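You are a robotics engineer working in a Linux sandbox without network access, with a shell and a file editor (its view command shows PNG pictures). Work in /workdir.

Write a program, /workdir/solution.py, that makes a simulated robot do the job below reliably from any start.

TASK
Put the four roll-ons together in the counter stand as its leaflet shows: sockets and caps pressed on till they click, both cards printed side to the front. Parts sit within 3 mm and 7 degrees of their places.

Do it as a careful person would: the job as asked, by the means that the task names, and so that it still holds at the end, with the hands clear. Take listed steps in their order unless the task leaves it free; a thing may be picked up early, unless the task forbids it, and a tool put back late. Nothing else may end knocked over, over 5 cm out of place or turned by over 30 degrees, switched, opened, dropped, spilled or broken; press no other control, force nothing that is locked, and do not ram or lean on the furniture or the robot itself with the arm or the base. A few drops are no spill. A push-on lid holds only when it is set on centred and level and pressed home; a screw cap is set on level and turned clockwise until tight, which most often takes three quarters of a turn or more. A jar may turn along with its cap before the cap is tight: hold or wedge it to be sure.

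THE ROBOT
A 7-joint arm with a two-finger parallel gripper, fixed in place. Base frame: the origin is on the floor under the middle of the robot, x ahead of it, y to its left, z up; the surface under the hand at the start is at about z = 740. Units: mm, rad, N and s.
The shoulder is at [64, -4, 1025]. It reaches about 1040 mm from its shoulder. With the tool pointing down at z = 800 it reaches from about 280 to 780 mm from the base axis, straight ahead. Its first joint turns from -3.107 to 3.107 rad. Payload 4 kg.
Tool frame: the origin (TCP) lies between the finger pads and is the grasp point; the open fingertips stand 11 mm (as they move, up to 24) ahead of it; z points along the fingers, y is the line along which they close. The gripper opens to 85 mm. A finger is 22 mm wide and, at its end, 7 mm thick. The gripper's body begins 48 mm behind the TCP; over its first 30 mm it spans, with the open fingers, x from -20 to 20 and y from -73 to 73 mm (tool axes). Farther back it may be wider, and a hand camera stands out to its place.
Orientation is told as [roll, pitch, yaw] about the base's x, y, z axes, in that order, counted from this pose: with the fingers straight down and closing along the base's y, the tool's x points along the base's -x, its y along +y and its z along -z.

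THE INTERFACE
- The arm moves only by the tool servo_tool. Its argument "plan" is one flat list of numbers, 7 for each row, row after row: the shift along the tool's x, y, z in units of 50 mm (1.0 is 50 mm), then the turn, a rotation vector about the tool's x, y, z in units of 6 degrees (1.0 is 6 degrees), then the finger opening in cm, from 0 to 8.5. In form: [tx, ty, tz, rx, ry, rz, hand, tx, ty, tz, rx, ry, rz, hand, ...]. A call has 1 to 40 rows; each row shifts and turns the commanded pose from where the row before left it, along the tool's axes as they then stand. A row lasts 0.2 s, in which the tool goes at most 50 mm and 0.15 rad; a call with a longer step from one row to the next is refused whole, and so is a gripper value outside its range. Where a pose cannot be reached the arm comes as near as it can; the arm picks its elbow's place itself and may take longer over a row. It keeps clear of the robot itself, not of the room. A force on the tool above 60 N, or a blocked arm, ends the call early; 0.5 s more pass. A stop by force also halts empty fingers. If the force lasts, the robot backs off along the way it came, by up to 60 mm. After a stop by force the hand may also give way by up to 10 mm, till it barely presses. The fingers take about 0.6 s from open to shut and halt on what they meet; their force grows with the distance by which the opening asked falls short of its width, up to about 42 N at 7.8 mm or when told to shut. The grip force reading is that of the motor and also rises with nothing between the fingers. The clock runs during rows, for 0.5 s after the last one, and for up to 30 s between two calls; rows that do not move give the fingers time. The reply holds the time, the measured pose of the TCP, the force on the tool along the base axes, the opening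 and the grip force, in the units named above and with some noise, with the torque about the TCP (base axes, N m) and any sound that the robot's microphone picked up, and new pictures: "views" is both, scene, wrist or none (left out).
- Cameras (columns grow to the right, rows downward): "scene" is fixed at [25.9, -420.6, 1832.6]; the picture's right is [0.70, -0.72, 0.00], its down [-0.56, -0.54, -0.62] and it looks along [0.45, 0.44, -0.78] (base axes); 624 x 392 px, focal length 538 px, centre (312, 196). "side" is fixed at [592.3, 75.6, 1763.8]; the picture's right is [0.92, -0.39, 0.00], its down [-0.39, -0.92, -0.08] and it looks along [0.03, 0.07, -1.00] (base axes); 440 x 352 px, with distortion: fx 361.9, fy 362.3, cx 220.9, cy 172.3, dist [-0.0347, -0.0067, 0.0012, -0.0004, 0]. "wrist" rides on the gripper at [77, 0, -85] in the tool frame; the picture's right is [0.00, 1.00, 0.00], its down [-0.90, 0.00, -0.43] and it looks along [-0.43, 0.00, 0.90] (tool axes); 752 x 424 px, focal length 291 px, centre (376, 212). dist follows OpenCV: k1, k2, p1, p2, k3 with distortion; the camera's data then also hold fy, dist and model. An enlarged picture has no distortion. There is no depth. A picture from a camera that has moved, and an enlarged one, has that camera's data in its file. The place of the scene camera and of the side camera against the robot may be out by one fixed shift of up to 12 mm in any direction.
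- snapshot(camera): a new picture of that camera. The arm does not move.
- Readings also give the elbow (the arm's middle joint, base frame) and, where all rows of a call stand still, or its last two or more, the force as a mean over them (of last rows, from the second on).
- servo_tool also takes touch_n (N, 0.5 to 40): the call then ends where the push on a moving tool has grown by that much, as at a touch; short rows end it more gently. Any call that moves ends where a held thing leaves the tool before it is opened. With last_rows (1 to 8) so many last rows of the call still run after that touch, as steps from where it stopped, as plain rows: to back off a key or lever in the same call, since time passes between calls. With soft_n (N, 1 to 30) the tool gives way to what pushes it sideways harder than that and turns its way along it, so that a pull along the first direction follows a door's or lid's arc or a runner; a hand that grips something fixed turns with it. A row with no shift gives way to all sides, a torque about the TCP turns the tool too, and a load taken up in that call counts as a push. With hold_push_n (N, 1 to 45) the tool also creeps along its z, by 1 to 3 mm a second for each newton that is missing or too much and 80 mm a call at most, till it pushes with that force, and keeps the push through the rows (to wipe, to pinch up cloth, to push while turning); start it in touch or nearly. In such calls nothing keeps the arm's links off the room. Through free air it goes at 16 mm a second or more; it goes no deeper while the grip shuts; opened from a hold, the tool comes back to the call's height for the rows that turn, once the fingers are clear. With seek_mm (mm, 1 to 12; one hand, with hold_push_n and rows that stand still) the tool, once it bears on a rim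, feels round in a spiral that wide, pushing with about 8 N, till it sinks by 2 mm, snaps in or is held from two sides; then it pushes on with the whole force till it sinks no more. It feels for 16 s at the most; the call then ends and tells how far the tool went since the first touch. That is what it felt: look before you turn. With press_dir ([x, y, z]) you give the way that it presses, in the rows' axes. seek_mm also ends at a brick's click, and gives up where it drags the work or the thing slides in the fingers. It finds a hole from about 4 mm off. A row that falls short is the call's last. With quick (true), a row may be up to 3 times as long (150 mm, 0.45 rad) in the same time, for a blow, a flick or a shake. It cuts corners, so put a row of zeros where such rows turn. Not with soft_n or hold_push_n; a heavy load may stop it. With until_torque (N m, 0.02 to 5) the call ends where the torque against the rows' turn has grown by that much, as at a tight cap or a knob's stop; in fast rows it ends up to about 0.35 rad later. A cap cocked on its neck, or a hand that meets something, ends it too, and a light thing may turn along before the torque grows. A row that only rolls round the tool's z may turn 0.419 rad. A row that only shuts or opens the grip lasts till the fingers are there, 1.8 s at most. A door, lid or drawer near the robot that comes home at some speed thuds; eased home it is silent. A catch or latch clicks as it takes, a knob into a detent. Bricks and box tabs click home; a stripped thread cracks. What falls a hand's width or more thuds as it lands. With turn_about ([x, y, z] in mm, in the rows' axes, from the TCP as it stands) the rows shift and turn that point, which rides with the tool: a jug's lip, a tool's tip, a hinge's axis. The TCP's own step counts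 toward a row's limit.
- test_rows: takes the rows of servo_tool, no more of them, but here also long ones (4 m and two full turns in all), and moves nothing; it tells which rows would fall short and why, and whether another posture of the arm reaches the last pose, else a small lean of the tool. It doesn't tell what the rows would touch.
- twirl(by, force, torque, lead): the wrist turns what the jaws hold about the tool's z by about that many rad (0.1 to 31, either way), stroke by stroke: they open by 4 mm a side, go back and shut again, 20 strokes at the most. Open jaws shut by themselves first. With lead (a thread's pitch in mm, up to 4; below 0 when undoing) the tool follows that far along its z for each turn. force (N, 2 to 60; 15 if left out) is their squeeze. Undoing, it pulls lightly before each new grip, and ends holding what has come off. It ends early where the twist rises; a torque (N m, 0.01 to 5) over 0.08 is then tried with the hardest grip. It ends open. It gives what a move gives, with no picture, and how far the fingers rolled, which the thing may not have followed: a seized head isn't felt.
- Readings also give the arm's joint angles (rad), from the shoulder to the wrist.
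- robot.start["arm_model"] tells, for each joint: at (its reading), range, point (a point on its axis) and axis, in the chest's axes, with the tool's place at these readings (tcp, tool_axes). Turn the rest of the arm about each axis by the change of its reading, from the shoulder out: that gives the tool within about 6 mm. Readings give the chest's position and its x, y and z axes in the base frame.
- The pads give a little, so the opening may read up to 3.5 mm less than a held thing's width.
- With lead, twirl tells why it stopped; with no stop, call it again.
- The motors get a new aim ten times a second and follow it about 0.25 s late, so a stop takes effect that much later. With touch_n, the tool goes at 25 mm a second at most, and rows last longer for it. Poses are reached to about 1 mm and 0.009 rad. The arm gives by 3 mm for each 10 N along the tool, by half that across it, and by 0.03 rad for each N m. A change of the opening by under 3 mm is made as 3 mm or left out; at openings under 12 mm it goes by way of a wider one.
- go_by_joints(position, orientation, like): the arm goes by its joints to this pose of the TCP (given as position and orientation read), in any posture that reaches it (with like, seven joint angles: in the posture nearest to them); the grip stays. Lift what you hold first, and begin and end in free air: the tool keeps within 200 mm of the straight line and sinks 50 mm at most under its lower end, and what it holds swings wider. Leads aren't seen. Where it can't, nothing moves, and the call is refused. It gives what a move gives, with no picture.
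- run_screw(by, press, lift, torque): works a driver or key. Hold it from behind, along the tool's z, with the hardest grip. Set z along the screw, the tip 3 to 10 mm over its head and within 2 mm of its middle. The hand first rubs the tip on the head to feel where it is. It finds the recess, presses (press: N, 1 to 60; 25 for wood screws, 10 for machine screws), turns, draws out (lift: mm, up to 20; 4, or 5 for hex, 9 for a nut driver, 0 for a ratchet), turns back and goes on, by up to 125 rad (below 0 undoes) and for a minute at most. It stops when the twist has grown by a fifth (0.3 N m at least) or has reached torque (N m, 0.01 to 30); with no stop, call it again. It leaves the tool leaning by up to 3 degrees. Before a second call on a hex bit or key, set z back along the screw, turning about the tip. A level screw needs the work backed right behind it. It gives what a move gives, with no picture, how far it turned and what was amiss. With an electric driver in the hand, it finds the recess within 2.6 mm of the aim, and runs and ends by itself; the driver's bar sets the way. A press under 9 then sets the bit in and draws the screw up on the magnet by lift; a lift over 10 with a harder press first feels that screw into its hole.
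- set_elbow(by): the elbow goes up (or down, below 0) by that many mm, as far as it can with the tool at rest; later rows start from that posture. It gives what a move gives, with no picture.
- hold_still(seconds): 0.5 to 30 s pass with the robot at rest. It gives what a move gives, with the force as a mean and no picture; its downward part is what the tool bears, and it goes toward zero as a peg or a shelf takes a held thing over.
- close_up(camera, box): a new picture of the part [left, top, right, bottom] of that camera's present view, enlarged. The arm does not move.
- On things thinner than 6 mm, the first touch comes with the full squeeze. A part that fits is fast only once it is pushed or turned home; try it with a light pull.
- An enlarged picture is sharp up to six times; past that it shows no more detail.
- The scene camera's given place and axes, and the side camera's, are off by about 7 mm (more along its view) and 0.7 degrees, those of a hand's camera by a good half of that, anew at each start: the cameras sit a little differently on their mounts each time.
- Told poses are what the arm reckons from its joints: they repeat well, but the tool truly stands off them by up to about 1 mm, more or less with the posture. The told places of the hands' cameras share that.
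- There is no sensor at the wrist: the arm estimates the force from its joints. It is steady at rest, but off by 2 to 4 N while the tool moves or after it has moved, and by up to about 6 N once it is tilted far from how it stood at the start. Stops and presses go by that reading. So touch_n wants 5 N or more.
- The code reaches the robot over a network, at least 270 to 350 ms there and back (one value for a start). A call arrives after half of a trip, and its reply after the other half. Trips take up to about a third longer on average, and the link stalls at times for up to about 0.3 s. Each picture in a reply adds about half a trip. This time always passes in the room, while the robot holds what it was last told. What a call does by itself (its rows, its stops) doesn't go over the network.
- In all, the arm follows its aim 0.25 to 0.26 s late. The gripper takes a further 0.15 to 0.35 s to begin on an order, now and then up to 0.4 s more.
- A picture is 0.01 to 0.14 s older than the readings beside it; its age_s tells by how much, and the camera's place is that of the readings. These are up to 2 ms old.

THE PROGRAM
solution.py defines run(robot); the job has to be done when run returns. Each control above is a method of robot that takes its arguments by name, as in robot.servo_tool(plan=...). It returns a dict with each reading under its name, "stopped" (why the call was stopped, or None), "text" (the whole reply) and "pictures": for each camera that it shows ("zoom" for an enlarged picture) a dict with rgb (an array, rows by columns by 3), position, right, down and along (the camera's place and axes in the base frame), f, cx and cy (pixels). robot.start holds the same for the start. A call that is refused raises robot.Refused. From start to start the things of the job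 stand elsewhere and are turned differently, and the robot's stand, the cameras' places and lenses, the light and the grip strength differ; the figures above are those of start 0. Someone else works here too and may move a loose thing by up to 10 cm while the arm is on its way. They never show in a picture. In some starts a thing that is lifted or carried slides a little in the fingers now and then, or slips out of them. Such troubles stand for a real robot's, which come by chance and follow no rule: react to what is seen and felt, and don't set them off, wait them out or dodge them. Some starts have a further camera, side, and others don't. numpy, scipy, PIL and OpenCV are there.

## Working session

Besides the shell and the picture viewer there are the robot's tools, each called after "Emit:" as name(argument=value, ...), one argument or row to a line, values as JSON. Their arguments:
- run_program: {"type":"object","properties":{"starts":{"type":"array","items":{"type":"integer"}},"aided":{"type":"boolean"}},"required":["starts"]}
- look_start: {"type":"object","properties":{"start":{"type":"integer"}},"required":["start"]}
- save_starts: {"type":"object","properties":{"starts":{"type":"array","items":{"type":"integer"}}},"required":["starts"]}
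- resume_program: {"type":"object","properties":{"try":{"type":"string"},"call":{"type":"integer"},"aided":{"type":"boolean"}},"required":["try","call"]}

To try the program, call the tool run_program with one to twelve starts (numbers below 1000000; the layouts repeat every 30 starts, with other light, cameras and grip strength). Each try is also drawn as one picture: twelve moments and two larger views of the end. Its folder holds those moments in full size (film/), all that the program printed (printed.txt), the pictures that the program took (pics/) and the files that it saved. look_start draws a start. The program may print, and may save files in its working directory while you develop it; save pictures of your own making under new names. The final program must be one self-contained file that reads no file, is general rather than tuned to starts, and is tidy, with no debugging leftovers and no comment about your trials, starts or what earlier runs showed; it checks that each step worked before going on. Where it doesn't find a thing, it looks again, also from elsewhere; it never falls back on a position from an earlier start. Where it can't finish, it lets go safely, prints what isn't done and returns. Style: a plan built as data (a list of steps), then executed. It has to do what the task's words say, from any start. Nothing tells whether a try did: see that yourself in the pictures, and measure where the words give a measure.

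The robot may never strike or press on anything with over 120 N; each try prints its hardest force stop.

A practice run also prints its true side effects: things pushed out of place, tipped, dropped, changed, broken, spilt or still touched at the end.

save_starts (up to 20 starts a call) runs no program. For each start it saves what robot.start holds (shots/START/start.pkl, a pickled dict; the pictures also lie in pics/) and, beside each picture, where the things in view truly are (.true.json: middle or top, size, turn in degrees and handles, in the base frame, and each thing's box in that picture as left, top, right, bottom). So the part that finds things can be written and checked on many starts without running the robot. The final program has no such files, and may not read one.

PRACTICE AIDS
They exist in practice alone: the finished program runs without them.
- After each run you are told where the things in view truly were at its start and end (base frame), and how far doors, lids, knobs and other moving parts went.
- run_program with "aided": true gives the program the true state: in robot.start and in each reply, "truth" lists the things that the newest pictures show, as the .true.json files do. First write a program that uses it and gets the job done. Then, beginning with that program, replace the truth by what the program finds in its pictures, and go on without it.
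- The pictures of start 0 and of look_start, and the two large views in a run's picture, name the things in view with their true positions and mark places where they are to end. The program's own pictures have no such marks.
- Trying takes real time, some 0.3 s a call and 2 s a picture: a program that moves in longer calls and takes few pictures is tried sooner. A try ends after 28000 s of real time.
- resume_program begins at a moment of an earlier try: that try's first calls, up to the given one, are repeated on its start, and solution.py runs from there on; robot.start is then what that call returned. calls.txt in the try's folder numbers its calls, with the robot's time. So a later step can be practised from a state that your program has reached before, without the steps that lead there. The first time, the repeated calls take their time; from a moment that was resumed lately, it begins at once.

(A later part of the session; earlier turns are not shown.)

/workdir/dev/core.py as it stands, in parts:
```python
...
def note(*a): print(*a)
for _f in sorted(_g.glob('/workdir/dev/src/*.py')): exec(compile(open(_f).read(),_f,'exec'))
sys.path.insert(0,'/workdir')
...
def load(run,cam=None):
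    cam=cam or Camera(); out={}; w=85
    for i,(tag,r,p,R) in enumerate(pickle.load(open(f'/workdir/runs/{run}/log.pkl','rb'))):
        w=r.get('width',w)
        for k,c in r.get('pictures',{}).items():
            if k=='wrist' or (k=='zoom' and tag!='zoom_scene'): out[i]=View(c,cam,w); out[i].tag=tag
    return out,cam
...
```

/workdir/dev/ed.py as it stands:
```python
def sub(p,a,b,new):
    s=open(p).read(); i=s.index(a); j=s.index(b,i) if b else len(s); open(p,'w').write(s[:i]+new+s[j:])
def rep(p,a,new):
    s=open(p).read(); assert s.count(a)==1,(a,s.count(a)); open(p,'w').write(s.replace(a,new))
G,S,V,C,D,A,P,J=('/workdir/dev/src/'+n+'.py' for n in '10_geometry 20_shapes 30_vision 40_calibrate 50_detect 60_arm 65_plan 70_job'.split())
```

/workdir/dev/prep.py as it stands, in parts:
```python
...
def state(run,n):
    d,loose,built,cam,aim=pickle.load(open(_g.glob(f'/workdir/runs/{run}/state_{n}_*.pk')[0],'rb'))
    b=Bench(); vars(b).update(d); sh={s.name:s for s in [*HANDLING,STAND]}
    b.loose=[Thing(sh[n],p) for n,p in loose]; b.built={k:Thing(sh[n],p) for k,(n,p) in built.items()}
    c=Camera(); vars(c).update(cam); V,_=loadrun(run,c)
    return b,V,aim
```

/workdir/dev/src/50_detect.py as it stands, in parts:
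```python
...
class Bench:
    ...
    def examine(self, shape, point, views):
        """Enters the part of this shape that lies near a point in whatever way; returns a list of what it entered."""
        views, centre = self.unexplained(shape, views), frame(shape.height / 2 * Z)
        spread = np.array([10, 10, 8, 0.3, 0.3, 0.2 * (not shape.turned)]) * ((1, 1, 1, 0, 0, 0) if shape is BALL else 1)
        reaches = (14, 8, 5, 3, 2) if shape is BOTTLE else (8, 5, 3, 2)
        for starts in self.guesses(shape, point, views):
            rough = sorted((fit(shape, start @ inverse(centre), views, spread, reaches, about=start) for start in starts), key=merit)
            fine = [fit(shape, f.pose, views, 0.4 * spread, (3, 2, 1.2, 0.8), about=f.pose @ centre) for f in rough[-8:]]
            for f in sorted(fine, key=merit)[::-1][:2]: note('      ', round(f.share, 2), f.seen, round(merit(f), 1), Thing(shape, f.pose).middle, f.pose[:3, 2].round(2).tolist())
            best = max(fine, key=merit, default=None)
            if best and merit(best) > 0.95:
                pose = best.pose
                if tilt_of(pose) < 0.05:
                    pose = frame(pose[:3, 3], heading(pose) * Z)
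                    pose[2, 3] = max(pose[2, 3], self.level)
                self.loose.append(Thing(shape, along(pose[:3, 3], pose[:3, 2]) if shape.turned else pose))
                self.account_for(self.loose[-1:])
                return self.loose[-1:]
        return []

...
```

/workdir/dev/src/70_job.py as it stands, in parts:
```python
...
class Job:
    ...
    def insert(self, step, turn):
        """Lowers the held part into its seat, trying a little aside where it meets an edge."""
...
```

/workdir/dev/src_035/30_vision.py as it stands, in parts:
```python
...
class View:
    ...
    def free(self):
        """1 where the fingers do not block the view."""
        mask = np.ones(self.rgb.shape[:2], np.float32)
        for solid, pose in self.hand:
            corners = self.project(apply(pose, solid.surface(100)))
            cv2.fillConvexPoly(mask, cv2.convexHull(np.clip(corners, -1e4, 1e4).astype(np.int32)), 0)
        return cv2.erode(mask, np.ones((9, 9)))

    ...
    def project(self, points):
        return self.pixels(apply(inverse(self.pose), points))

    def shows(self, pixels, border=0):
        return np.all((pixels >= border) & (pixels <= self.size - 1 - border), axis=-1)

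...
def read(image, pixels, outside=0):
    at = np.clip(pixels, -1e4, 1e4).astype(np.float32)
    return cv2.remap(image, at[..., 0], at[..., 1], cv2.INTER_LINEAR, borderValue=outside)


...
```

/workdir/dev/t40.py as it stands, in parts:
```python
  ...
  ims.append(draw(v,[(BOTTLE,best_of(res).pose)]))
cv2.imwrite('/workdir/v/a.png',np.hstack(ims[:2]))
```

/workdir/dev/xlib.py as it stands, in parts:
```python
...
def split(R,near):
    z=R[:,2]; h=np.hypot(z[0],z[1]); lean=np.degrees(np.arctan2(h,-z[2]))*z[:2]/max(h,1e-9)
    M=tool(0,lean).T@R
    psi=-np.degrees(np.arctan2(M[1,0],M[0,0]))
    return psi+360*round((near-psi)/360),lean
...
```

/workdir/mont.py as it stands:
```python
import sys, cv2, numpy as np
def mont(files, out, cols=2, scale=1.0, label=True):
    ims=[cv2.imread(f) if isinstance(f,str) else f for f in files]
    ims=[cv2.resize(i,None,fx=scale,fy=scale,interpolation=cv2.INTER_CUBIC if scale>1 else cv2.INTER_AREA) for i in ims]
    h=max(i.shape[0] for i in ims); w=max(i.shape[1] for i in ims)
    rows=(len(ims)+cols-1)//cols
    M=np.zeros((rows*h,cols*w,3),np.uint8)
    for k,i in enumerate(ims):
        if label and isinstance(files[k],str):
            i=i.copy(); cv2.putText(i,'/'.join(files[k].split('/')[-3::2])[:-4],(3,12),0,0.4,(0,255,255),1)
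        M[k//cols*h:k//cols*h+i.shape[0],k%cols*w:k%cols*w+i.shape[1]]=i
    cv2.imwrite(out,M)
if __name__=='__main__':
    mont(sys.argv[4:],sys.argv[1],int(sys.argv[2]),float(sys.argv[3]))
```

Emit:
run_program(
  starts=[1,4,6,9,12,23],
)

```text
start 1: the program ran to its end; ended at 1693 s after 773 calls; force stops 0; side effects: none; picture: runs/036_start1/film.png
truly, at the start (base frame, mm): wooden counter stand middle [583.0, 68.0, 756.0], turned -92.0 degrees; green well plate middle [366.0, 21.0, 748.0], turned 35.0 degrees; green header card middle [596.0, 438.0, 810.0], turned -3.0 degrees; yellow ticket middle [462.0, 444.0, 768.0], turned -3.0 degrees; brown roll-on bottle middle [710.0, 81.0, 772.0], turned -133.0 degrees; white roller ball middle [355.0, -157.0, 752.0], turned -152.0 degrees; brown roll-on bottle middle [406.0, 351.0, 772.0], turned 71.0 degrees; white roller ball middle [684.0, -18.0, 752.0], turned 97.0 degrees; brown roll-on bottle middle [413.0, 271.0, 772.0], turned 2.0 degrees; white roller ball middle [705.0, -232.0, 752.0], turned -123.0 degrees; brown roll-on bottle middle [498.0, 362.0, 772.0], turned 135.0 degrees; white roller ball middle [707.0, 197.0, 752.0], turned 129.0 degrees; white ball socket middle [406.0, 189.0, 750.0], turned -67.0 degrees; orange cap middle [457.0, -207.0, 760.0], turned -100.0 degrees; white ball socket middle [474.0, 205.0, 750.0], turned 86.0 degrees; orange cap middle [565.0, -218.0, 760.0], turned -67.0 degrees
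truly, at the end (base frame, mm): wooden counter stand middle [583.0, 68.0, 756.0], turned -92.0 degrees; green well plate middle [583.0, 67.0, 764.0], turned 88.0 degrees; green header card middle [596.0, 438.0, 810.0], turned -3.0 degrees; yellow ticket middle [462.0, 444.0, 768.0], turned -3.0 degrees; brown roll-on bottle middle [587.0, 148.0, 788.0], turned -151.0 degrees; white roller ball middle [584.0, 95.0, 831.0], turned 130.0 degrees; brown roll-on bottle middle [584.0, 95.0, 788.0], turned 69.0 degrees; white roller ball middle [582.0, 40.0, 831.0], turned 95.0 degrees; brown roll-on bottle middle [581.0, -15.0, 788.0], turned 0.0 degrees; white roller ball middle [587.0, 148.0, 831.0], turned -147.0 degrees; brown roll-on bottle middle [583.0, 40.0, 788.0], turned 134.0 degrees; white roller ball middle [581.0, -15.0, 831.0], turned 129.0 degrees; white ball socket middle [584.0, 95.0, 822.0], turned -66.0 degrees; orange cap middle [583.0, 40.0, 828.0], turned -101.0 degrees; white ball socket middle [587.0, 148.0, 822.0], turned 1.0 degrees; orange cap middle [584.0, 95.0, 828.0], turned -69.0 degrees
plate: injected slip
bottle 4: injected slip
socket 2: injected slip
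socket 4: injected slip
ball 2: injected slip
ball 3: injected slip
cap 2: injected slip
cap 4: injected slip
All steps are done.

start 4: the program ran to its end; ended at 2270 s after 964 calls; force stops 0; side effects: none; picture: runs/036_start4/film.png
truly, at the start (base frame, mm): wooden counter stand middle [615.0, 70.0, 756.0], turned -90.0 degrees; green well plate middle [377.0, 129.0, 748.0], turned 166.0 degrees; green header card middle [738.0, 454.0, 810.0], turned -1.0 degrees; yellow ticket middle [604.0, 454.0, 768.0], turned -1.0 degrees; brown roll-on bottle middle [716.0, 191.0, 772.0], turned -85.0 degrees; white roller ball middle [498.0, -23.0, 752.0], turned 107.0 degrees; brown roll-on bottle middle [413.0, 361.0, 772.0], turned 42.0 degrees; white roller ball middle [730.0, -103.0, 759.0], turned -58.0 degrees; brown roll-on bottle middle [722.0, -20.0, 772.0], turned -76.0 degrees; white roller ball middle [469.0, -322.0, 752.0], turned -80.0 degrees; brown roll-on bottle middle [502.0, 340.0, 772.0], turned 8.0 degrees; white roller ball middle [424.0, 29.0, 752.0], turned -107.0 degrees; white ball socket middle [566.0, 318.0, 750.0], turned -117.0 degrees; orange cap middle [421.0, -140.0, 760.0], turned -17.0 degrees; white ball socket middle [500.0, 285.0, 750.0], turned -74.0 degrees; orange cap middle [509.0, -179.0, 760.0], turned -100.0 degrees
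truly, at the end (base frame, mm): wooden counter stand middle [615.0, 70.0, 756.0], turned -90.0 degrees; green well plate middle [616.0, 70.0, 764.0], turned 90.0 degrees; green header card middle [738.0, 454.0, 810.0], turned -1.0 degrees; yellow ticket middle [604.0, 454.0, 768.0], turned -1.0 degrees; brown roll-on bottle middle [616.0, 98.0, 788.0], turned -115.0 degrees; white roller ball middle [616.0, -11.0, 831.0], turned 106.0 degrees; brown roll-on bottle middle [617.0, 44.0, 788.0], turned 42.0 degrees; white roller ball middle [863.0, -459.0, 755.0], turned 48.0 degrees; brown roll-on bottle middle [616.0, -11.0, 788.0], turned -46.0 degrees; white roller ball middle [616.0, 44.0, 831.0], turned -85.0 degrees; brown roll-on bottle middle [616.0, 151.0, 788.0], turned 128.0 degrees; white roller ball middle [616.0, 98.0, 831.0], turned -107.0 degrees; white ball socket middle [616.0, 98.0, 822.0], turned -115.0 degrees; orange cap middle [421.0, -140.0, 760.0], turned -17.0 degrees; white ball socket middle [617.0, 44.0, 822.0], turned -72.0 degrees; orange cap middle [509.0, -179.0, 760.0], turned -100.0 degrees
bottle 3: injected slip
socket 3: injected slip
socket 1: injected slip
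ball 1: injected slip
ball 4: injected slip
ball 4: no such part can be reached
ball 4: no such part can be reached
ball 4: the ball is not where it was
ball 4: the ball is not where it was
ball 4: the ball is not where it was
Not done: ball 4, cap 2, cap 3, cap 1, cap 4, header card, ticket

start 6: the program ran to its end; ended at 1744 s after 810 calls; force stops 0; side effects: none; picture: runs/036_start6/film.png
truly, at the start (base frame, mm): wooden counter stand middle [654.0, 170.0, 756.0], turned -80.0 degrees; green well plate middle [512.0, 203.0, 748.0], turned -88.0 degrees; green header card middle [654.0, 549.0, 810.0], turned -2.0 degrees; yellow ticket middle [520.0, 552.0, 768.0], turned -2.0 degrees; brown roll-on bottle middle [407.0, 369.0, 772.0], turned -153.0 degrees; white roller ball middle [392.0, -45.0, 752.0], turned 161.0 degrees; brown roll-on bottle middle [552.0, 434.0, 772.0], turned 162.0 degrees; white roller ball middle [724.0, -83.0, 752.0], turned 61.0 degrees; brown roll-on bottle middle [417.0, 296.0, 772.0], turned 54.0 degrees; white roller ball middle [401.0, 30.0, 752.0], turned -35.0 degrees; brown roll-on bottle middle [652.0, 466.0, 772.0], turned -180.0 degrees; white roller ball middle [357.0, -97.0, 752.0], turned -49.0 degrees; white ball socket middle [478.0, 378.0, 750.0], turned -102.0 degrees; orange cap middle [502.0, -83.0, 760.0], turned -106.0 degrees; white ball socket middle [576.0, 367.0, 750.0], turned -102.0 degrees; orange cap middle [585.0, -113.0, 760.0], turned -73.0 degrees
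truly, at the end (base frame, mm): wooden counter stand middle [654.0, 170.0, 756.0], turned -80.0 degrees; green well plate middle [655.0, 169.0, 764.0], turned -80.0 degrees; green header card middle [654.0, 549.0, 810.0], turned -2.0 degrees; yellow ticket middle [520.0, 552.0, 768.0], turned -2.0 degrees; brown roll-on bottle middle [651.0, 197.0, 788.0], turned -164.0 degrees; white roller ball middle [651.0, 197.0, 831.0], turned 154.0 degrees; brown roll-on bottle middle [660.0, 143.0, 788.0], turned 84.0 degrees; white roller ball middle [642.0, 250.0, 831.0], turned 71.0 degrees; brown roll-on bottle middle [641.0, 250.0, 788.0], turned 28.0 degrees; white roller ball middle [670.0, 89.0, 831.0], turned -42.0 degrees; brown roll-on bottle middle [670.0, 89.0, 788.0], turned 176.0 degrees; white roller ball middle [660.0, 144.0, 831.0], turned -52.0 degrees; white ball socket middle [651.0, 197.0, 822.0], turned -106.0 degrees; orange cap middle [661.0, 143.0, 829.0], turned -112.0 degrees; white ball socket middle [641.0, 250.0, 822.0], turned -101.0 degrees; orange cap middle [641.0, 250.0, 828.0], turned 154.0 degrees
bottle 2: injected slip
bottle 1: injected slip
socket 2: injected slip
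socket 3: injected slip
ball 1: injected slip
ball 4: injected slip
cap 1: injected slip
cap 4: injected slip
All steps are done.

start 9: the program ran to its end; ended at 1806 s after 791 calls; force stops 0; side effects: none; picture: runs/036_start9/film.png
truly, at the start (base frame, mm): wooden counter stand middle [615.0, 71.0, 756.0], turned -89.0 degrees; green well plate middle [502.0, 78.0, 748.0], turned 87.0 degrees; green header card middle [643.0, 406.0, 810.0], turned 2.0 degrees; yellow ticket middle [510.0, 398.0, 768.0], turned 2.0 degrees; brown roll-on bottle middle [376.0, 267.0, 772.0], turned 85.0 degrees; white roller ball middle [407.0, -251.0, 752.0], turned 84.0 degrees; brown roll-on bottle middle [390.0, 139.0, 772.0], turned -137.0 degrees; white roller ball middle [563.0, -106.0, 752.0], turned -140.0 degrees; brown roll-on bottle middle [633.0, 333.0, 772.0], turned 17.0 degrees; white roller ball middle [720.0, -83.0, 752.0], turned -15.0 degrees; brown roll-on bottle middle [658.0, 470.0, 772.0], turned -180.0 degrees; white roller ball middle [726.0, 115.0, 752.0], turned -19.0 degrees; white ball socket middle [554.0, 326.0, 750.0], turned -82.0 degrees; orange cap middle [425.0, -196.0, 760.0], turned -75.0 degrees; white ball socket middle [513.0, 258.0, 750.0], turned 18.0 degrees; orange cap middle [581.0, -229.0, 760.0], turned -79.0 degrees
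truly, at the end (base frame, mm): wooden counter stand middle [615.0, 71.0, 756.0], turned -89.0 degrees; green well plate middle [614.0, 71.0, 764.0], turned 90.0 degrees; green header card middle [643.0, 406.0, 810.0], turned 2.0 degrees; yellow ticket middle [510.0, 398.0, 768.0], turned 2.0 degrees; brown roll-on bottle middle [615.0, 152.0, 788.0], turned -107.0 degrees; white roller ball middle [613.0, 43.0, 831.0], turned 74.0 degrees; brown roll-on bottle middle [614.0, 43.0, 788.0], turned -138.0 degrees; white roller ball middle [615.0, 152.0, 831.0], turned -141.0 degrees; brown roll-on bottle middle [614.0, 99.0, 788.0], turned 18.0 degrees; white roller ball middle [614.0, 99.0, 831.0], turned 16.0 degrees; brown roll-on bottle middle [615.0, -10.0, 788.0], turned -179.0 degrees; white roller ball middle [615.0, -10.0, 831.0], turned -24.0 degrees; white ball socket middle [615.0, 152.0, 822.0], turned -81.0 degrees; orange cap middle [614.0, 43.0, 828.0], turned -75.0 degrees; white ball socket middle [615.0, -10.0, 822.0], turned 19.0 degrees; orange cap middle [615.0, -10.0, 828.0], turned -63.0 degrees
plate: injected slip
plate: the plate did not come up (stopped in row 6: the held thing left the tool; the commanded pose is now the measured one)
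bottle 2: injected slip
socket 2: injected slip
ball 2: injected slip
ball 1: injected slip
cap 1: injected slip
All steps are done.

start 12: the program ran to its end; ended at 1658 s after 745 calls; force stops 0; side effects: none; picture: runs/036_start12/film.png
truly, at the start (base frame, mm): wooden counter stand middle [611.0, -24.0, 756.0], turned -89.0 degrees; green well plate middle [356.0, -78.0, 748.0], turned -12.0 degrees; green header card middle [719.0, 336.0, 810.0], turned 7.0 degrees; yellow ticket middle [586.0, 317.0, 768.0], turned 7.0 degrees; brown roll-on bottle middle [556.0, 227.0, 772.0], turned -19.0 degrees; white roller ball middle [826.0, -324.0, 752.0], turned 154.0 degrees; brown roll-on bottle middle [437.0, 273.0, 772.0], turned -56.0 degrees; white roller ball middle [381.0, -171.0, 752.0], turned 107.0 degrees; brown roll-on bottle middle [308.0, 299.0, 772.0], turned -133.0 degrees; white roller ball middle [709.0, -17.0, 752.0], turned -40.0 degrees; brown roll-on bottle middle [757.0, 241.0, 772.0], turned -110.0 degrees; white roller ball middle [484.0, -425.0, 752.0], turned -155.0 degrees; white ball socket middle [436.0, 104.0, 750.0], turned 98.0 degrees; orange cap middle [507.0, -296.0, 760.0], turned -80.0 degrees; white ball socket middle [514.0, 140.0, 750.0], turned -76.0 degrees; orange cap middle [566.0, -317.0, 760.0], turned -76.0 degrees
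truly, at the end (base frame, mm): wooden counter stand middle [611.0, -24.0, 756.0], turned -89.0 degrees; green well plate middle [612.0, -24.0, 764.0], turned -89.0 degrees; green header card middle [719.0, 336.0, 810.0], turned 7.0 degrees; yellow ticket middle [586.0, 317.0, 768.0], turned 7.0 degrees; brown roll-on bottle middle [613.0, 3.0, 788.0], turned -18.0 degrees; white roller ball middle [612.0, 57.0, 831.0], turned 127.0 degrees; brown roll-on bottle middle [613.0, -50.0, 788.0], turned -55.0 degrees; white roller ball middle [613.0, -50.0, 831.0], turned 104.0 degrees; brown roll-on bottle middle [614.0, -105.0, 788.0], turned -136.0 degrees; white roller ball middle [614.0, -105.0, 831.0], turned -35.0 degrees; brown roll-on bottle middle [612.0, 57.0, 788.0], turned -138.0 degrees; white roller ball middle [613.0, 3.0, 831.0], turned 159.0 degrees; white ball socket middle [612.0, 57.0, 822.0], turned -51.0 degrees; orange cap middle [613.0, 3.0, 828.0], turned -91.0 degrees; white ball socket middle [613.0, 3.0, 822.0], turned -104.0 degrees; orange cap middle [614.0, -105.0, 828.0], turned -76.0 degrees
plate: injected slip
bottle 2: injected slip
bottle 4: injected slip
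socket 3: injected slip
socket 1: injected slip
ball 3: injected slip
cap 2: injected slip
All steps are done.

start 23: the program ran to its end; ended at 2099 s after 900 calls; force stops 0; side effects: none; picture: runs/036_start23/film.png
truly, at the start (base frame, mm): wooden counter stand middle [606.0, 67.0, 756.0], turned -86.0 degrees; green well plate middle [370.0, 48.0, 748.0], turned -93.0 degrees; green header card middle [657.0, 419.0, 810.0], turned 8.0 degrees; yellow ticket middle [524.0, 399.0, 768.0], turned 8.0 degrees; brown roll-on bottle middle [431.0, 257.0, 772.0], turned -70.0 degrees; white roller ball middle [504.0, 84.0, 752.0], turned 67.0 degrees; brown roll-on bottle middle [731.0, 329.0, 772.0], turned 172.0 degrees; white roller ball middle [850.0, -244.0, 752.0], turned 112.0 degrees; brown roll-on bottle middle [345.0, 268.0, 772.0], turned -30.0 degrees; white roller ball middle [736.0, 210.0, 752.0], turned -2.0 degrees; brown roll-on bottle middle [821.0, 420.0, 772.0], turned 178.0 degrees; white roller ball middle [713.0, 19.0, 752.0], turned -23.0 degrees; white ball socket middle [571.0, 327.0, 750.0], turned -18.0 degrees; orange cap middle [485.0, -220.0, 760.0], turned 53.0 degrees; white ball socket middle [450.0, 187.0, 750.0], turned -94.0 degrees; orange cap middle [556.0, -199.0, 760.0], turned -165.0 degrees
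truly, at the end (base frame, mm): wooden counter stand middle [606.0, 67.0, 756.0], turned -86.0 degrees; green well plate middle [607.0, 66.0, 764.0], turned -86.0 degrees; green header card middle [657.0, 419.0, 810.0], turned 8.0 degrees; yellow ticket middle [524.0, 399.0, 768.0], turned 8.0 degrees; brown roll-on bottle middle [612.0, -16.0, 788.0], turned -58.0 degrees; white roller ball middle [612.0, -16.0, 831.0], turned 90.0 degrees; brown roll-on bottle middle [605.0, 93.0, 788.0], turned 131.0 degrees; white roller ball middle [601.0, 147.0, 831.0], turned 51.0 degrees; brown roll-on bottle middle [608.0, 39.0, 788.0], turned -22.0 degrees; white roller ball middle [608.0, 39.0, 831.0], turned -1.0 degrees; brown roll-on bottle middle [601.0, 147.0, 788.0], turned -176.0 degrees; white roller ball middle [605.0, 94.0, 831.0], turned -18.0 degrees; white ball socket middle [605.0, 93.0, 822.0], turned -15.0 degrees; orange cap middle [612.0, -16.0, 828.0], turned 60.0 degrees; white ball socket middle [608.0, 39.0, 822.0], turned -91.0 degrees; orange cap middle [605.0, 93.0, 828.0], turned -177.0 degrees
bottle 2: injected slip
bottle 2: the bottle is not where it was
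bottle 1: injected slip
socket 3: injected slip
socket 1: injected slip
ball 2: injected slip
ball 1: injected slip
cap 2: injected slip
cap 1: injected slip
All steps are done.
```

```bash
cd /workdir; n=$(grep -n "==== ball 4 0" runs/036_start4/notes.txt | cut -d: -f1); tail -n +$n runs/036_start4/notes.txt | grep -v "travel 0.0" | cut -c1-220 | head -120
```

```text
 489 ==== ball 4 0
 489 choose 0.8 [ 729.4 -103.7  747.3] [-180.   10.   -0.] 25 0
 493 found 1.0 156 [0.7 0.1 0.3]
 497 grip 0.62 68 [-0.6  0.3  0.2] [-0.  -0.1 -0. ] [62]
 497 travel 0.5 5 [615.  148.3 886.4] [-135.     7.5    6.9]
 499 SLIPPED ball [ 727.2 -103.6  891.3] 3 22
 499 TROUBLE injected slip
 499 ==== ball 4 1
 533 follow 0.94 2979 [-0.9 -0.4]
 533 stock 6 [487.9 992.5 769.8] [('ca', 420, -140), ('ca', 508, -179), ('ca', 628, -207), ('ca', 696, -218), ('he', 738, 451), ('ti', 605, 452)]
 533    stray ball 0.48 [ 708.  -104.   752.6]
 533    stray ball 0.4 [ 604.  -112.   752.6]
 533    stray ball 0.39 [ 556.  -112.   752.6]
 533    stray ball 0.38 [ 584.  -424.   752.6]
 533    stray ball 0.36 [ 944.  -388.   780.6]
 540        0.14 234 -0.6 [ 709.9 -110.3  748. ] [0.0, 0.0, 1.0]
 540        0.12 234 -0.7 [ 709.7 -103.   759.2] [0.0, 0.0, 1.0]
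 540        0.15 234 -0.6 [709.6 -99.5 750.3] [0.0, 0.0, 1.0]
 540        0.12 234 -0.7 [ 709.7 -103.   759.2] [0.0, 0.0, 1.0]
 547        0.13 234 -0.7 [ 599.2 -113.5  747.2] [0.0, 0.0, 1.0]
 547        0.13 234 -0.7 [ 599.2 -113.5  747.4] [0.0, 0.0, 1.0]
 547        0.13 234 -0.7 [ 599.2 -113.4  747.5] [0.0, 0.0, 1.0]
 547        0.12 234 -0.7 [ 588.9 -112.2  750. ] [0.0, 0.0, 1.0]
 555        0.15 234 -0.6 [ 559.8 -102.3  751.2] [0.0, 0.0, 1.0]
 555        0.12 234 -0.7 [ 559.3 -112.9  749.5] [0.0, 0.0, 1.0]
 555        0.09 234 -0.8 [ 560.1 -108.4  754.9] [0.0, 0.0, 1.0]
 555        0.09 234 -0.8 [ 559.9 -104.4  761.2] [0.0, 0.0, 1.0]
 564        0.12 234 -0.7 [ 584.5 -409.6  764.9] [0.0, 0.0, 1.0]
 564        0.12 234 -0.7 [ 586.9 -409.8  775.5] [0.0, 0.0, 1.0]
 564        0.21 234 -0.4 [ 575.  -393.5  764.7] [0.0, 0.0, 1.0]
 564        0.19 234 -0.4 [ 572.7 -399.7  766.7] [0.0, 0.0, 1.0]
 565 travel 5.3 5 [ 904.8 -207.   897.2] [-203.7   44.1  -19.4]
 571        0.09 234 -0.8 [ 938.6 -401.   748.2] [0.0, 0.0, 1.0]
 571        0.09 234 -0.8 [ 946.8 -401.1  748.1] [0.0, 0.0, 1.0]
 571        0.1 234 -0.8 [ 928.9 -400.8  748.7] [0.0, 0.0, 1.0]
 571        0.1 234 -0.8 [ 950.7 -400.7  748.7] [0.0, 0.0, 1.0]
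 579 seated 0.87 544 [ 0.3  0.4 -0. ] [0. 0. 0.]
 579 ball light 3 0.76
 586        0.35 137 0.2 [618.3 151.5 830.9] [0.0, 0.0, 1.0]
 586        0.0 0 -0.0 [616.1 150.5 795.1] [0.0, 0.0, 1.0]
 586        0.74 19 0.9 [611.9 145.  784. ] [0.0, 0.0, 1.0]
 586        0.62 21 0.7 [623.3 147.8 791.6] [0.0, 0.0, 1.0]
 586 TROUBLE no such part can be reached
 586 ==== ball 4 2
 616 follow 0.93 2721 [0.1 0. ]
 616 stock 6 [488.1 992.2 853.9] [('ca', 420, -140), ('ca', 508, -179), ('ca', 628, -207), ('ca', 696, -218), ('he', 738, 450), ('ti', 604, 453)]
 616    stray ball 0.38 [780.  240.  780.6]
 616    stray ball 0.31 [236.  268.  800.6]
 616    stray ball 0.31 [ 220.  -140.   780.6]
 616    stray ball 0.29 [788.  300.  764.6]
 616    stray ball 0.28 [260.  424.  825.6]
 623 seated 0.94 545 [ 0.2  0.5 -0.3] [0. 0. 0.]
 623 ball light 3 0.77
 631        0.17 234 -0.5 [780.8 240.2 781.1] [0.0, 0.0, 1.0]
 631        0.15 234 -0.6 [794.5 263.6 748.8] [0.0, 0.0, 1.0]
 631        0.24 234 -0.2 [797.5 243.4 783.3] [0.0, 0.0, 1.0]
 631        0.17 234 -0.5 [812.2 259.3 780.4] [0.0, 0.0, 1.0]
 638        0.09 234 -0.8 [201.7 293.2 735. ] [0.0, 0.0, 1.0]
 638        0.06 234 -0.9 [201.6 294.5 776.9] [0.0, 0.0, 1.0]
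 638        0.08 234 -0.9 [221.5 283.4 850.6] [0.0, 0.0, 1.0]
 638        0.05 234 -1.0 [214.  309.7 831.7] [0.0, 0.0, 1.0]
 644        0.12 156 -0.7 [ 209.  -146.9  787.4] [0.0, 0.0, 1.0]
 644        0.06 156 -0.8 [ 226.  -130.   779.8] [0.0, 0.0, 1.0]
 644        0.16 156 -0.5 [ 218.4 -149.4  816.3] [0.0, 0.0, 1.0]
 644        0.15 156 -0.5 [ 217.4 -149.3  814.5] [0.0, 0.0, 1.0]
 652        0.17 234 -0.5 [792.4 302.1 765. ] [0.0, 0.0, 1.0]
 652        0.17 234 -0.5 [792.4 302.1 765. ] [0.0, 0.0, 1.0]
 652        0.15 234 -0.6 [797.6 302.  773.5] [0.0, 0.0, 1.0]
 652        0.09 234 -0.8 [789.7 291.5 777.3] [0.0, 0.0, 1.0]
 655 travel 0.2 5 [ 302.8  339.  1057.9] [-115.3    4.9   10.4]
 657 travel 0.1 5 [400.8 370.9 972.5] [-115.3   -0.3   -0.7]
 659        0.04 234 -1.0 [236.2 440.5 833.3] [0.0, 0.0, 1.0]
 659        0.03 234 -1.0 [268.7 424.8 821.7] [0.0, 0.0, 1.0]
 659        0.1 234 -0.8 [232.8 423.2 827.8] [0.0, 0.0, 1.0]
 659        0.07 234 -0.9 [246.6 453.2 842.2] [0.0, 0.0, 1.0]
 667        0.35 136 0.2 [618.2 151.5 830.8] [0.0, 0.0, 1.0]
 667        0.0 0 -0.0 [616.1 150.4 785.1] [0.0, 0.0, 1.0]
 667        0.31 65 0.0 [630.6 147.6 767.5] [0.0, 0.0, 1.0]
 667        0.22 80 -0.2 [631.3 161.  777. ] [0.0, 0.0, 1.0]
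 667 TROUBLE no such part can be reached
 667 ==== ball 4 3
 697 follow 0.94 3026 [0. 0.]
 697 stock 6 [487.9 992.6 819.8] [('ca', 420, -140), ('ca', 508, -179), ('ca', 628, -207), ('ca', 696, -218), ('he', 738, 450), ('ti', 605, 453)]
 697    stray ball 0.35 [780.  232.  780.6]
 697    stray ball 0.33 [256.  276.  825.6]
 697    stray ball 0.33 [ 256.  -136.   825.6]
 697    stray ball 0.32 [ 532.  -112.   752.6]
 697    stray ball 0.3 [ 632.  -112.   752.6]
 704 seated 0.94 545 [ 0.3  0.7 -0.4] [0. 0. 0.]
 704 ball light 3 0.76
 711        0.15 234 -0.6 [776.9 231.5 775.3] [0.0, 0.0, 1.0]
 711        0.15 234 -0.6 [780.8 236.4 781.1] [0.0, 0.0, 1.0]
 711        0.19 234 -0.4 [799.8 243.1 778.2] [0.0, 0.0, 1.0]
 711        0.15 234 -0.6 [782.  240.4 779.5] [0.0, 0.0, 1.0]
 714 travel 5.7 4 [ 260.5  282.3 1076.8] [-125.4   -2.2   -3.1]
 716 travel 3.2 4 [324.1 242.4 972.5] [-125.4   -0.4   -0.6]
 718        0.12 234 -0.7 [232.4 266.7 840.5] [0.0, 0.0, 1.0]
 718        0.03 234 -1.0 [238.8 265.5 783.8] [0.0, 0.0, 1.0]
 718        0.12 234 -0.7 [232.2 266.6 840.2] [0.0, 0.0, 1.0]
 718        0.12 234 -0.7 [229.4 264.7 832.1] [0.0, 0.0, 1.0]
 721 travel 1.5 1 [ 248.1 -130.5 1000.2] [-214.8  -15.2   10.5]
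 723 travel 0.5 3 [ 290.9  -68.9 1000.2] [-214.8  -15.2   10.5]
 725        0.04 234 -1.0 [ 230.  -156.3  833.1] [0.0, 0.0, 1.0]
 725        0.03 234 -1.0 [ 224.2 -145.3  785.6] [0.0, 0.0, 1.0]
 725        0.08 234 -0.9 [ 221.1 -164.4  837.9] [0.0, 0.0, 1.0]
 725        0.07 234 -0.9 [ 232.7 -142.6  837.4] [0.0, 0.0, 1.0]
 734        0.14 234 -0.6 [ 524.4 -114.9  748. ] [0.0, 0.0, 1.0]
 734        0.14 234 -0.6 [ 524.4 -114.9  748. ] [0.0, 0.0, 1.0]
 734        0.13 234 -0.7 [ 559.7 -102.2  751.3] [0.0, 0.0, 1.0]
 734        0.1 234 -0.8 [ 524.7 -102.7  750. ] [0.0, 0.0, 1.0]
 742        0.12 234 -0.7 [ 634.5 -112.7  749.4] [0.0, 0.0, 1.0]
 742        0.12 234 -0.7 [ 634.5 -112.7  749.3] [0.0, 0.0, 1.0]
 742        0.1 234 -0.8 [ 635.  -106.5  755. ] [0.0, 0.0, 1.0]
 742        0.09 234 -0.8 [ 600.3 -107.3  755. ] [0.0, 0.0, 1.0]
 749        0.35 140 0.2 [618.2 151.5 831. ] [0.0, 0.0, 1.0]
 749        0.0 0 -0.0 [616.1 150.4 795.1] [0.0, 0.0, 1.0]
 749        0.89 18 1.2 [611.7 145.5 783.8] [0.0, 0.0, 1.0]
 749        0.67 18 0.8 [623.  148.1 790.9] [0.0, 0.0, 1.0]
 749 choose 3.7 [611.7 145.5 771.3] [-90.  -0.  -0.] 25 0
 750 travel 21.2 5 [611.7 145.5 833.9] [-90.  -0.  -0.]
```

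```bash
cd /workdir; python3 dev/digest.py 036 | tr -d "'" | sed -E 's/[0-9]+:[a-z0-9#]+ TROUBLE injected slip;? ?//g; s/[0-9]+:[a-z0-9#]+ \{heard: thud\}; //g; s/SLIPPED [a-z]+ \[[^]]*\] [0-9]+ [0-9]+/SL/g' | cut -c1-900
```

```text
036_start1 real 1584 cpu 340 press {26: 4, 20: 3} gaps {} tops {}
    50:plate SL; 87:plate#1 seated 0.02; 174:bottle4 SL; 239:socket2 SL; 277:socket2#1 seated 0.27; 363:socket4 SL; 435:ball2 SL; 500:ball3 SL; 598:cap2 SL; 715:cap4 SL; 
036_start12 real 1602 cpu 360 press {26: 4, 20: 3} gaps {} tops {}
    49:plate SL; 114:bottle2 SL; 213:bottle4 SL; 302:socket3 SL; 362:socket3#1 {stopped: stopped in row 4: the held thing left the tool; the commanded pose is now the measured one}; 374:socket1 SL; 411:socket1#1 seated 0.22; 512:ball3 SL; 615:cap2 SL; 
036_start23 real 1901 cpu 447 press {26: 4, 20: 4} gaps {} tops {}
    65:bottle2 SL; 108:bottle2#1 found 0.01; 115:bottle2#1 found 0.0; 117:bottle2#1 TROUBLE the bottle is not where it was; 198:bottle1 SL; 350:socket3 SL; 421:socket1 SL; 483:socket4 choose 50.8; 528:socket4 {stopped: stopped in row 3: the held thing left the tool; the commanded pose is now the measured one}; 540:ball2 SL; 633:ball1 SL; 688:ball4 travel 41.1; 714:cap2 SL; 810:cap1 SL; 
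036_start4 real 1944 cpu 484 press {26: 4} gaps {} tops {}
    84:bottle3 SL; 229:socket3 SL; 303:socket1 SL; 434:ball1 SL; 499:ball4 SL; 586:ball4#1 TROUBLE no such part can be reached; 667:ball4#2 TROUBLE no such part can be reached; 753:ball4#3 found 0.23; 762:ball4#3 found 0.21; 764:ball4#3 TROUBLE the ball is not where it was; 851:ball4#4 found 0.3; 860:ball4#4 found 0.22; 863:ball4#4 TROUBLE the ball is not where it was; 945:ball4#5 travel 2026.8; 949:ball4#5 found 0.31; 958:ball4#5 found 0.26; 959:ball4#5 travel 2029.2; 961:ball4#5 TROUBLE the ball is not where it was
036_start6 real 1637 cpu 355 press {26: 4, 20: 3} gaps {cap4#1: [7.6, 0.1]} tops {}
    65:bottle2 SL; 145:bottle1 SL; 249:socket2 SL; 318:socket3 SL; 468:ball1 SL; 535:ball4 SL; 644:cap1 SL; 743:cap4 SL; 
036_start9 real 1691 cpu 427 press {26: 4, 20: 2} gaps {} tops {}
    48:plate SL; 96:plate#1 {stopped: stopped in row 6: the held thing left the tool; the commanded pose is now the measured one}; 96:plate#1 TROUBLE the plate did not come up (stopped in row 6: the held thing left the tool; the commanded pose is now the measured one); 161:bottle2 SL; 241:bottle1 found 0.0; 316:socket2 SL; 405:socket1 {stopped: stopped in row 2: the held thing left the tool; the commanded pose is now the measured one}; 439:ball2 SL; 523:ball1 SL; 651:cap1 SL; 692:cap1#1 seated 0.36
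```

```bash
cd /workdir/dev; cat > /tmp/a.py <<'E'
import sys; sys.path.insert(0,'/workdir/dev')
from prep import *
import core
b,V,aim=state('036_start4',667)
P=np.array([863,-459,755.]); ims=[]
for k in V:
    if 500<=k<=697 and V[k].f<320:
        v=V[k]; px=v.project(P)
        if v.shows(px,5):
            im=np.ascontiguousarray(v.rgb[...,::-1]).copy(); cv2.circle(im,tuple(px.astype(int)),18,(255,0,255),1); cv2.putText(im,str(k),(5,20),0,0.6,(0,255,255)); ims.append(im); print(k,px,v.free[int(px[1]),int(px[0])])
ims=ims[:6]
while len(ims)%2: ims.append(ims[0]*0)
cv2.imwrite('/workdir/v/a.png',np.vstack([np.hstack(ims[i:i+2]) for i in range(0,len(ims),2)]))
E
python3 /tmp/a.py
```

```text
520 [679.048  87.888] 1.0
523 [518.587  84.57 ] 1.0
526 [526.428 196.345] 1.0
528 [696.59  196.836] 1.0
605 [638.534  80.227] 1.0
607 [466.784  78.905] 1.0
609 [470.99  192.336] 1.0
611 [650.451 194.496] 1.0
687 [636.911  90.227] 1.0
689 [476.168  88.272] 1.0
691 [479.893 198.201] 1.0
693 [648.552 200.039] 1.0
```

View /workdir/v/a.png

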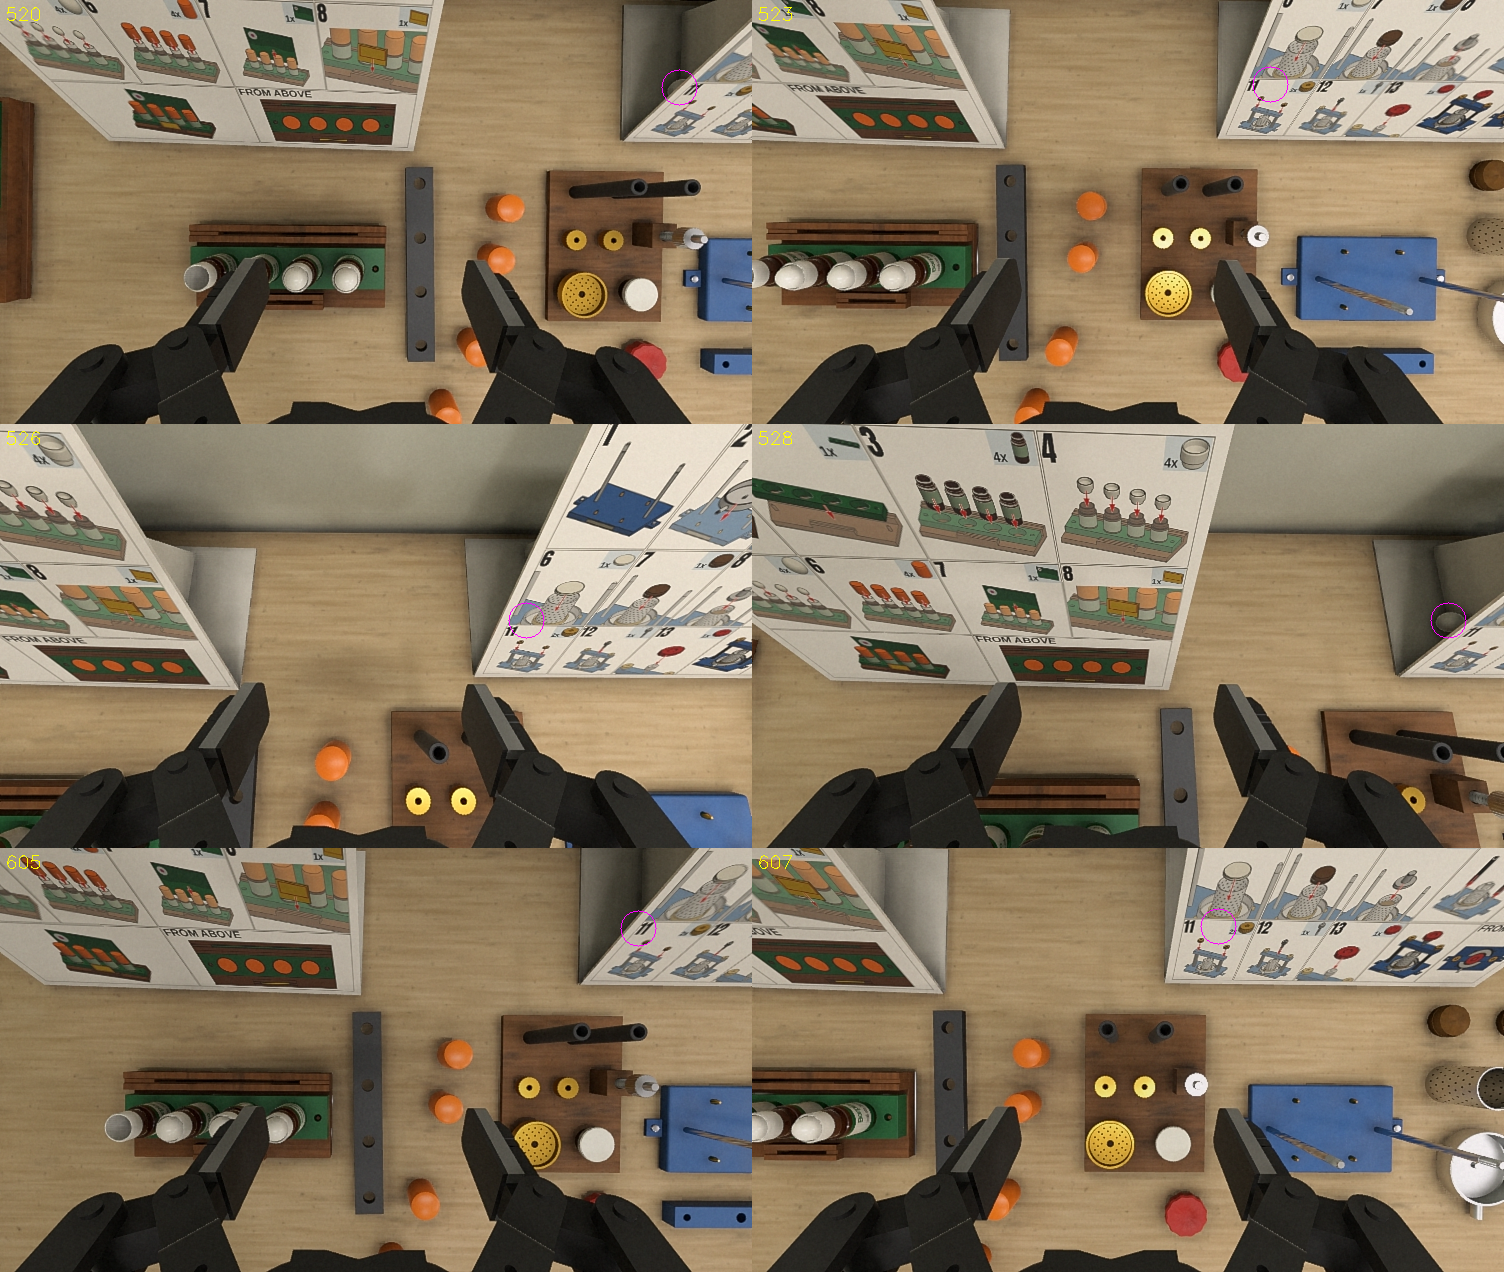

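```bash
cd /workdir/dev; cat > /tmp/e.py <<'E'
import sys; sys.path.insert(0,'/workdir/dev')
from ed import *
rep(D,"best = max(fine, key=merit, default=None)","best = max((f for f in fine if f.seen > 60), key=merit, default=None)")
E
python3 /tmp/e.py
cat > /tmp/a.py <<'E'
import pickle,sys,glob,re,numpy as np,collections
tot=collections.Counter(); ev=[]
for d in sorted(glob.glob('/workdir/runs/0[1-3][0-9]_*')):
    k=int(d.split('/')[-1][:3])
    if k<16: continue
    try: L=pickle.load(open(d+'/calls.pkl','rb')); N=open(d+'/notes.txt').read().split('\n')
    except Exception as e: continue
    step=None; steps={}
    for l in N:
        w=l.split()
        if len(w)>2 and w[1]=='====': step=w[2]
        if len(w)>2 and w[1]=='choose': tot[step]+=1; 
        if w and w[0].isdigit() and ('left the tool' in l and '!!' in l or 'not in the fingers' in l):
            n=int(w[0]); 
            if n<=len(L) and 'width' in L[n-1][2]: ev.append((d.split('/')[-1],n,step,L[n-1][2]['width'],L[n-1][1].get('plan',[0])[-1],L[n-1][1].get('hold_push_n'),L[n-1][1].get('touch_n'),np.round(L[n-1][2]['position']).tolist(),'L' if 'left' in l else 'F'))
print(tot)
for e in ev:
    if e[4]==0: print(*e)
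E
python3 /tmp/a.py
```

```text
Counter({'bottle': 362, 'socket': 294, 'cap': 268, 'ball': 263, 'plate': 103, 'header': 54, 'ticket': 42, None: 36})
016_start3 50 bottle 12.5 0.0 None None [509.0, 47.0, 839.0] L
016_start6 173 socket 0.0 0.0 None None [645.0, 350.0, 898.0] L
020_start9 50 plate 0.0 0.0 None None [613.0, 71.0, 798.0] L
020_start9 52 plate 0.0 0.0 None None [613.0, 71.0, 799.0] F
021_start22 56 None 0.0 0.0 None None [500.0, 274.0, 803.0] F
021_start22 68 None 0.0 0.0 None None [500.0, -223.0, 857.0] L
026_start19 282 socket 19.7 0.0 None None [507.0, 143.0, 872.0] L
029_start21 790 None 0.0 0.0 None None [662.0, 172.0, 819.0] L
029_start21 864 None 0.0 0.0 None None [663.0, 171.0, 819.0] L
029_start21 950 None 0.0 0.0 None None [663.0, 172.0, 819.0] L
031_start45 153 socket 0.0 0.0 None None [655.0, 167.0, 865.0] L
031_start47 199 socket 0.0 0.0 None None [715.0, 255.0, 884.0] L
031_start47 404 cap 0.0 0.0 None None [512.0, 32.0, 890.0] L
031_start47 452 cap 0.0 0.0 None None [398.0, 105.0, 822.0] L
032_start60 484 ticket 0.0 0.0 None None [544.0, 458.0, 834.0] L
032_start62 175 socket 0.0 0.0 None None [506.0, 220.0, 803.0] F
032_start65 48 plate 0.0 0.0 None None [467.0, -7.0, 866.0] L
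032_start65 110 bottle 0.0 0.0 None None [518.0, 139.0, 840.0] L
032_start66 47 plate 0.0 0.0 None None [648.0, 171.0, 817.0] L
034_start70 331 cap 0.0 0.0 None None [595.0, -243.0, 890.0] L
034_start70 514 ticket 0.0 0.0 None None [483.0, 326.0, 834.0] L
034_start92 96 bottle 26.0 0.0 None None [719.0, 124.0, 843.0] L
034_start97 97 bottle 0.0 0.0 None None [703.0, 102.0, 842.0] L
035_start26 248 socket 0.0 0.0 None None [455.0, 289.0, 803.0] F
036_start9 96 plate 0.0 0.0 None None [501.0, 79.0, 800.0] L
```

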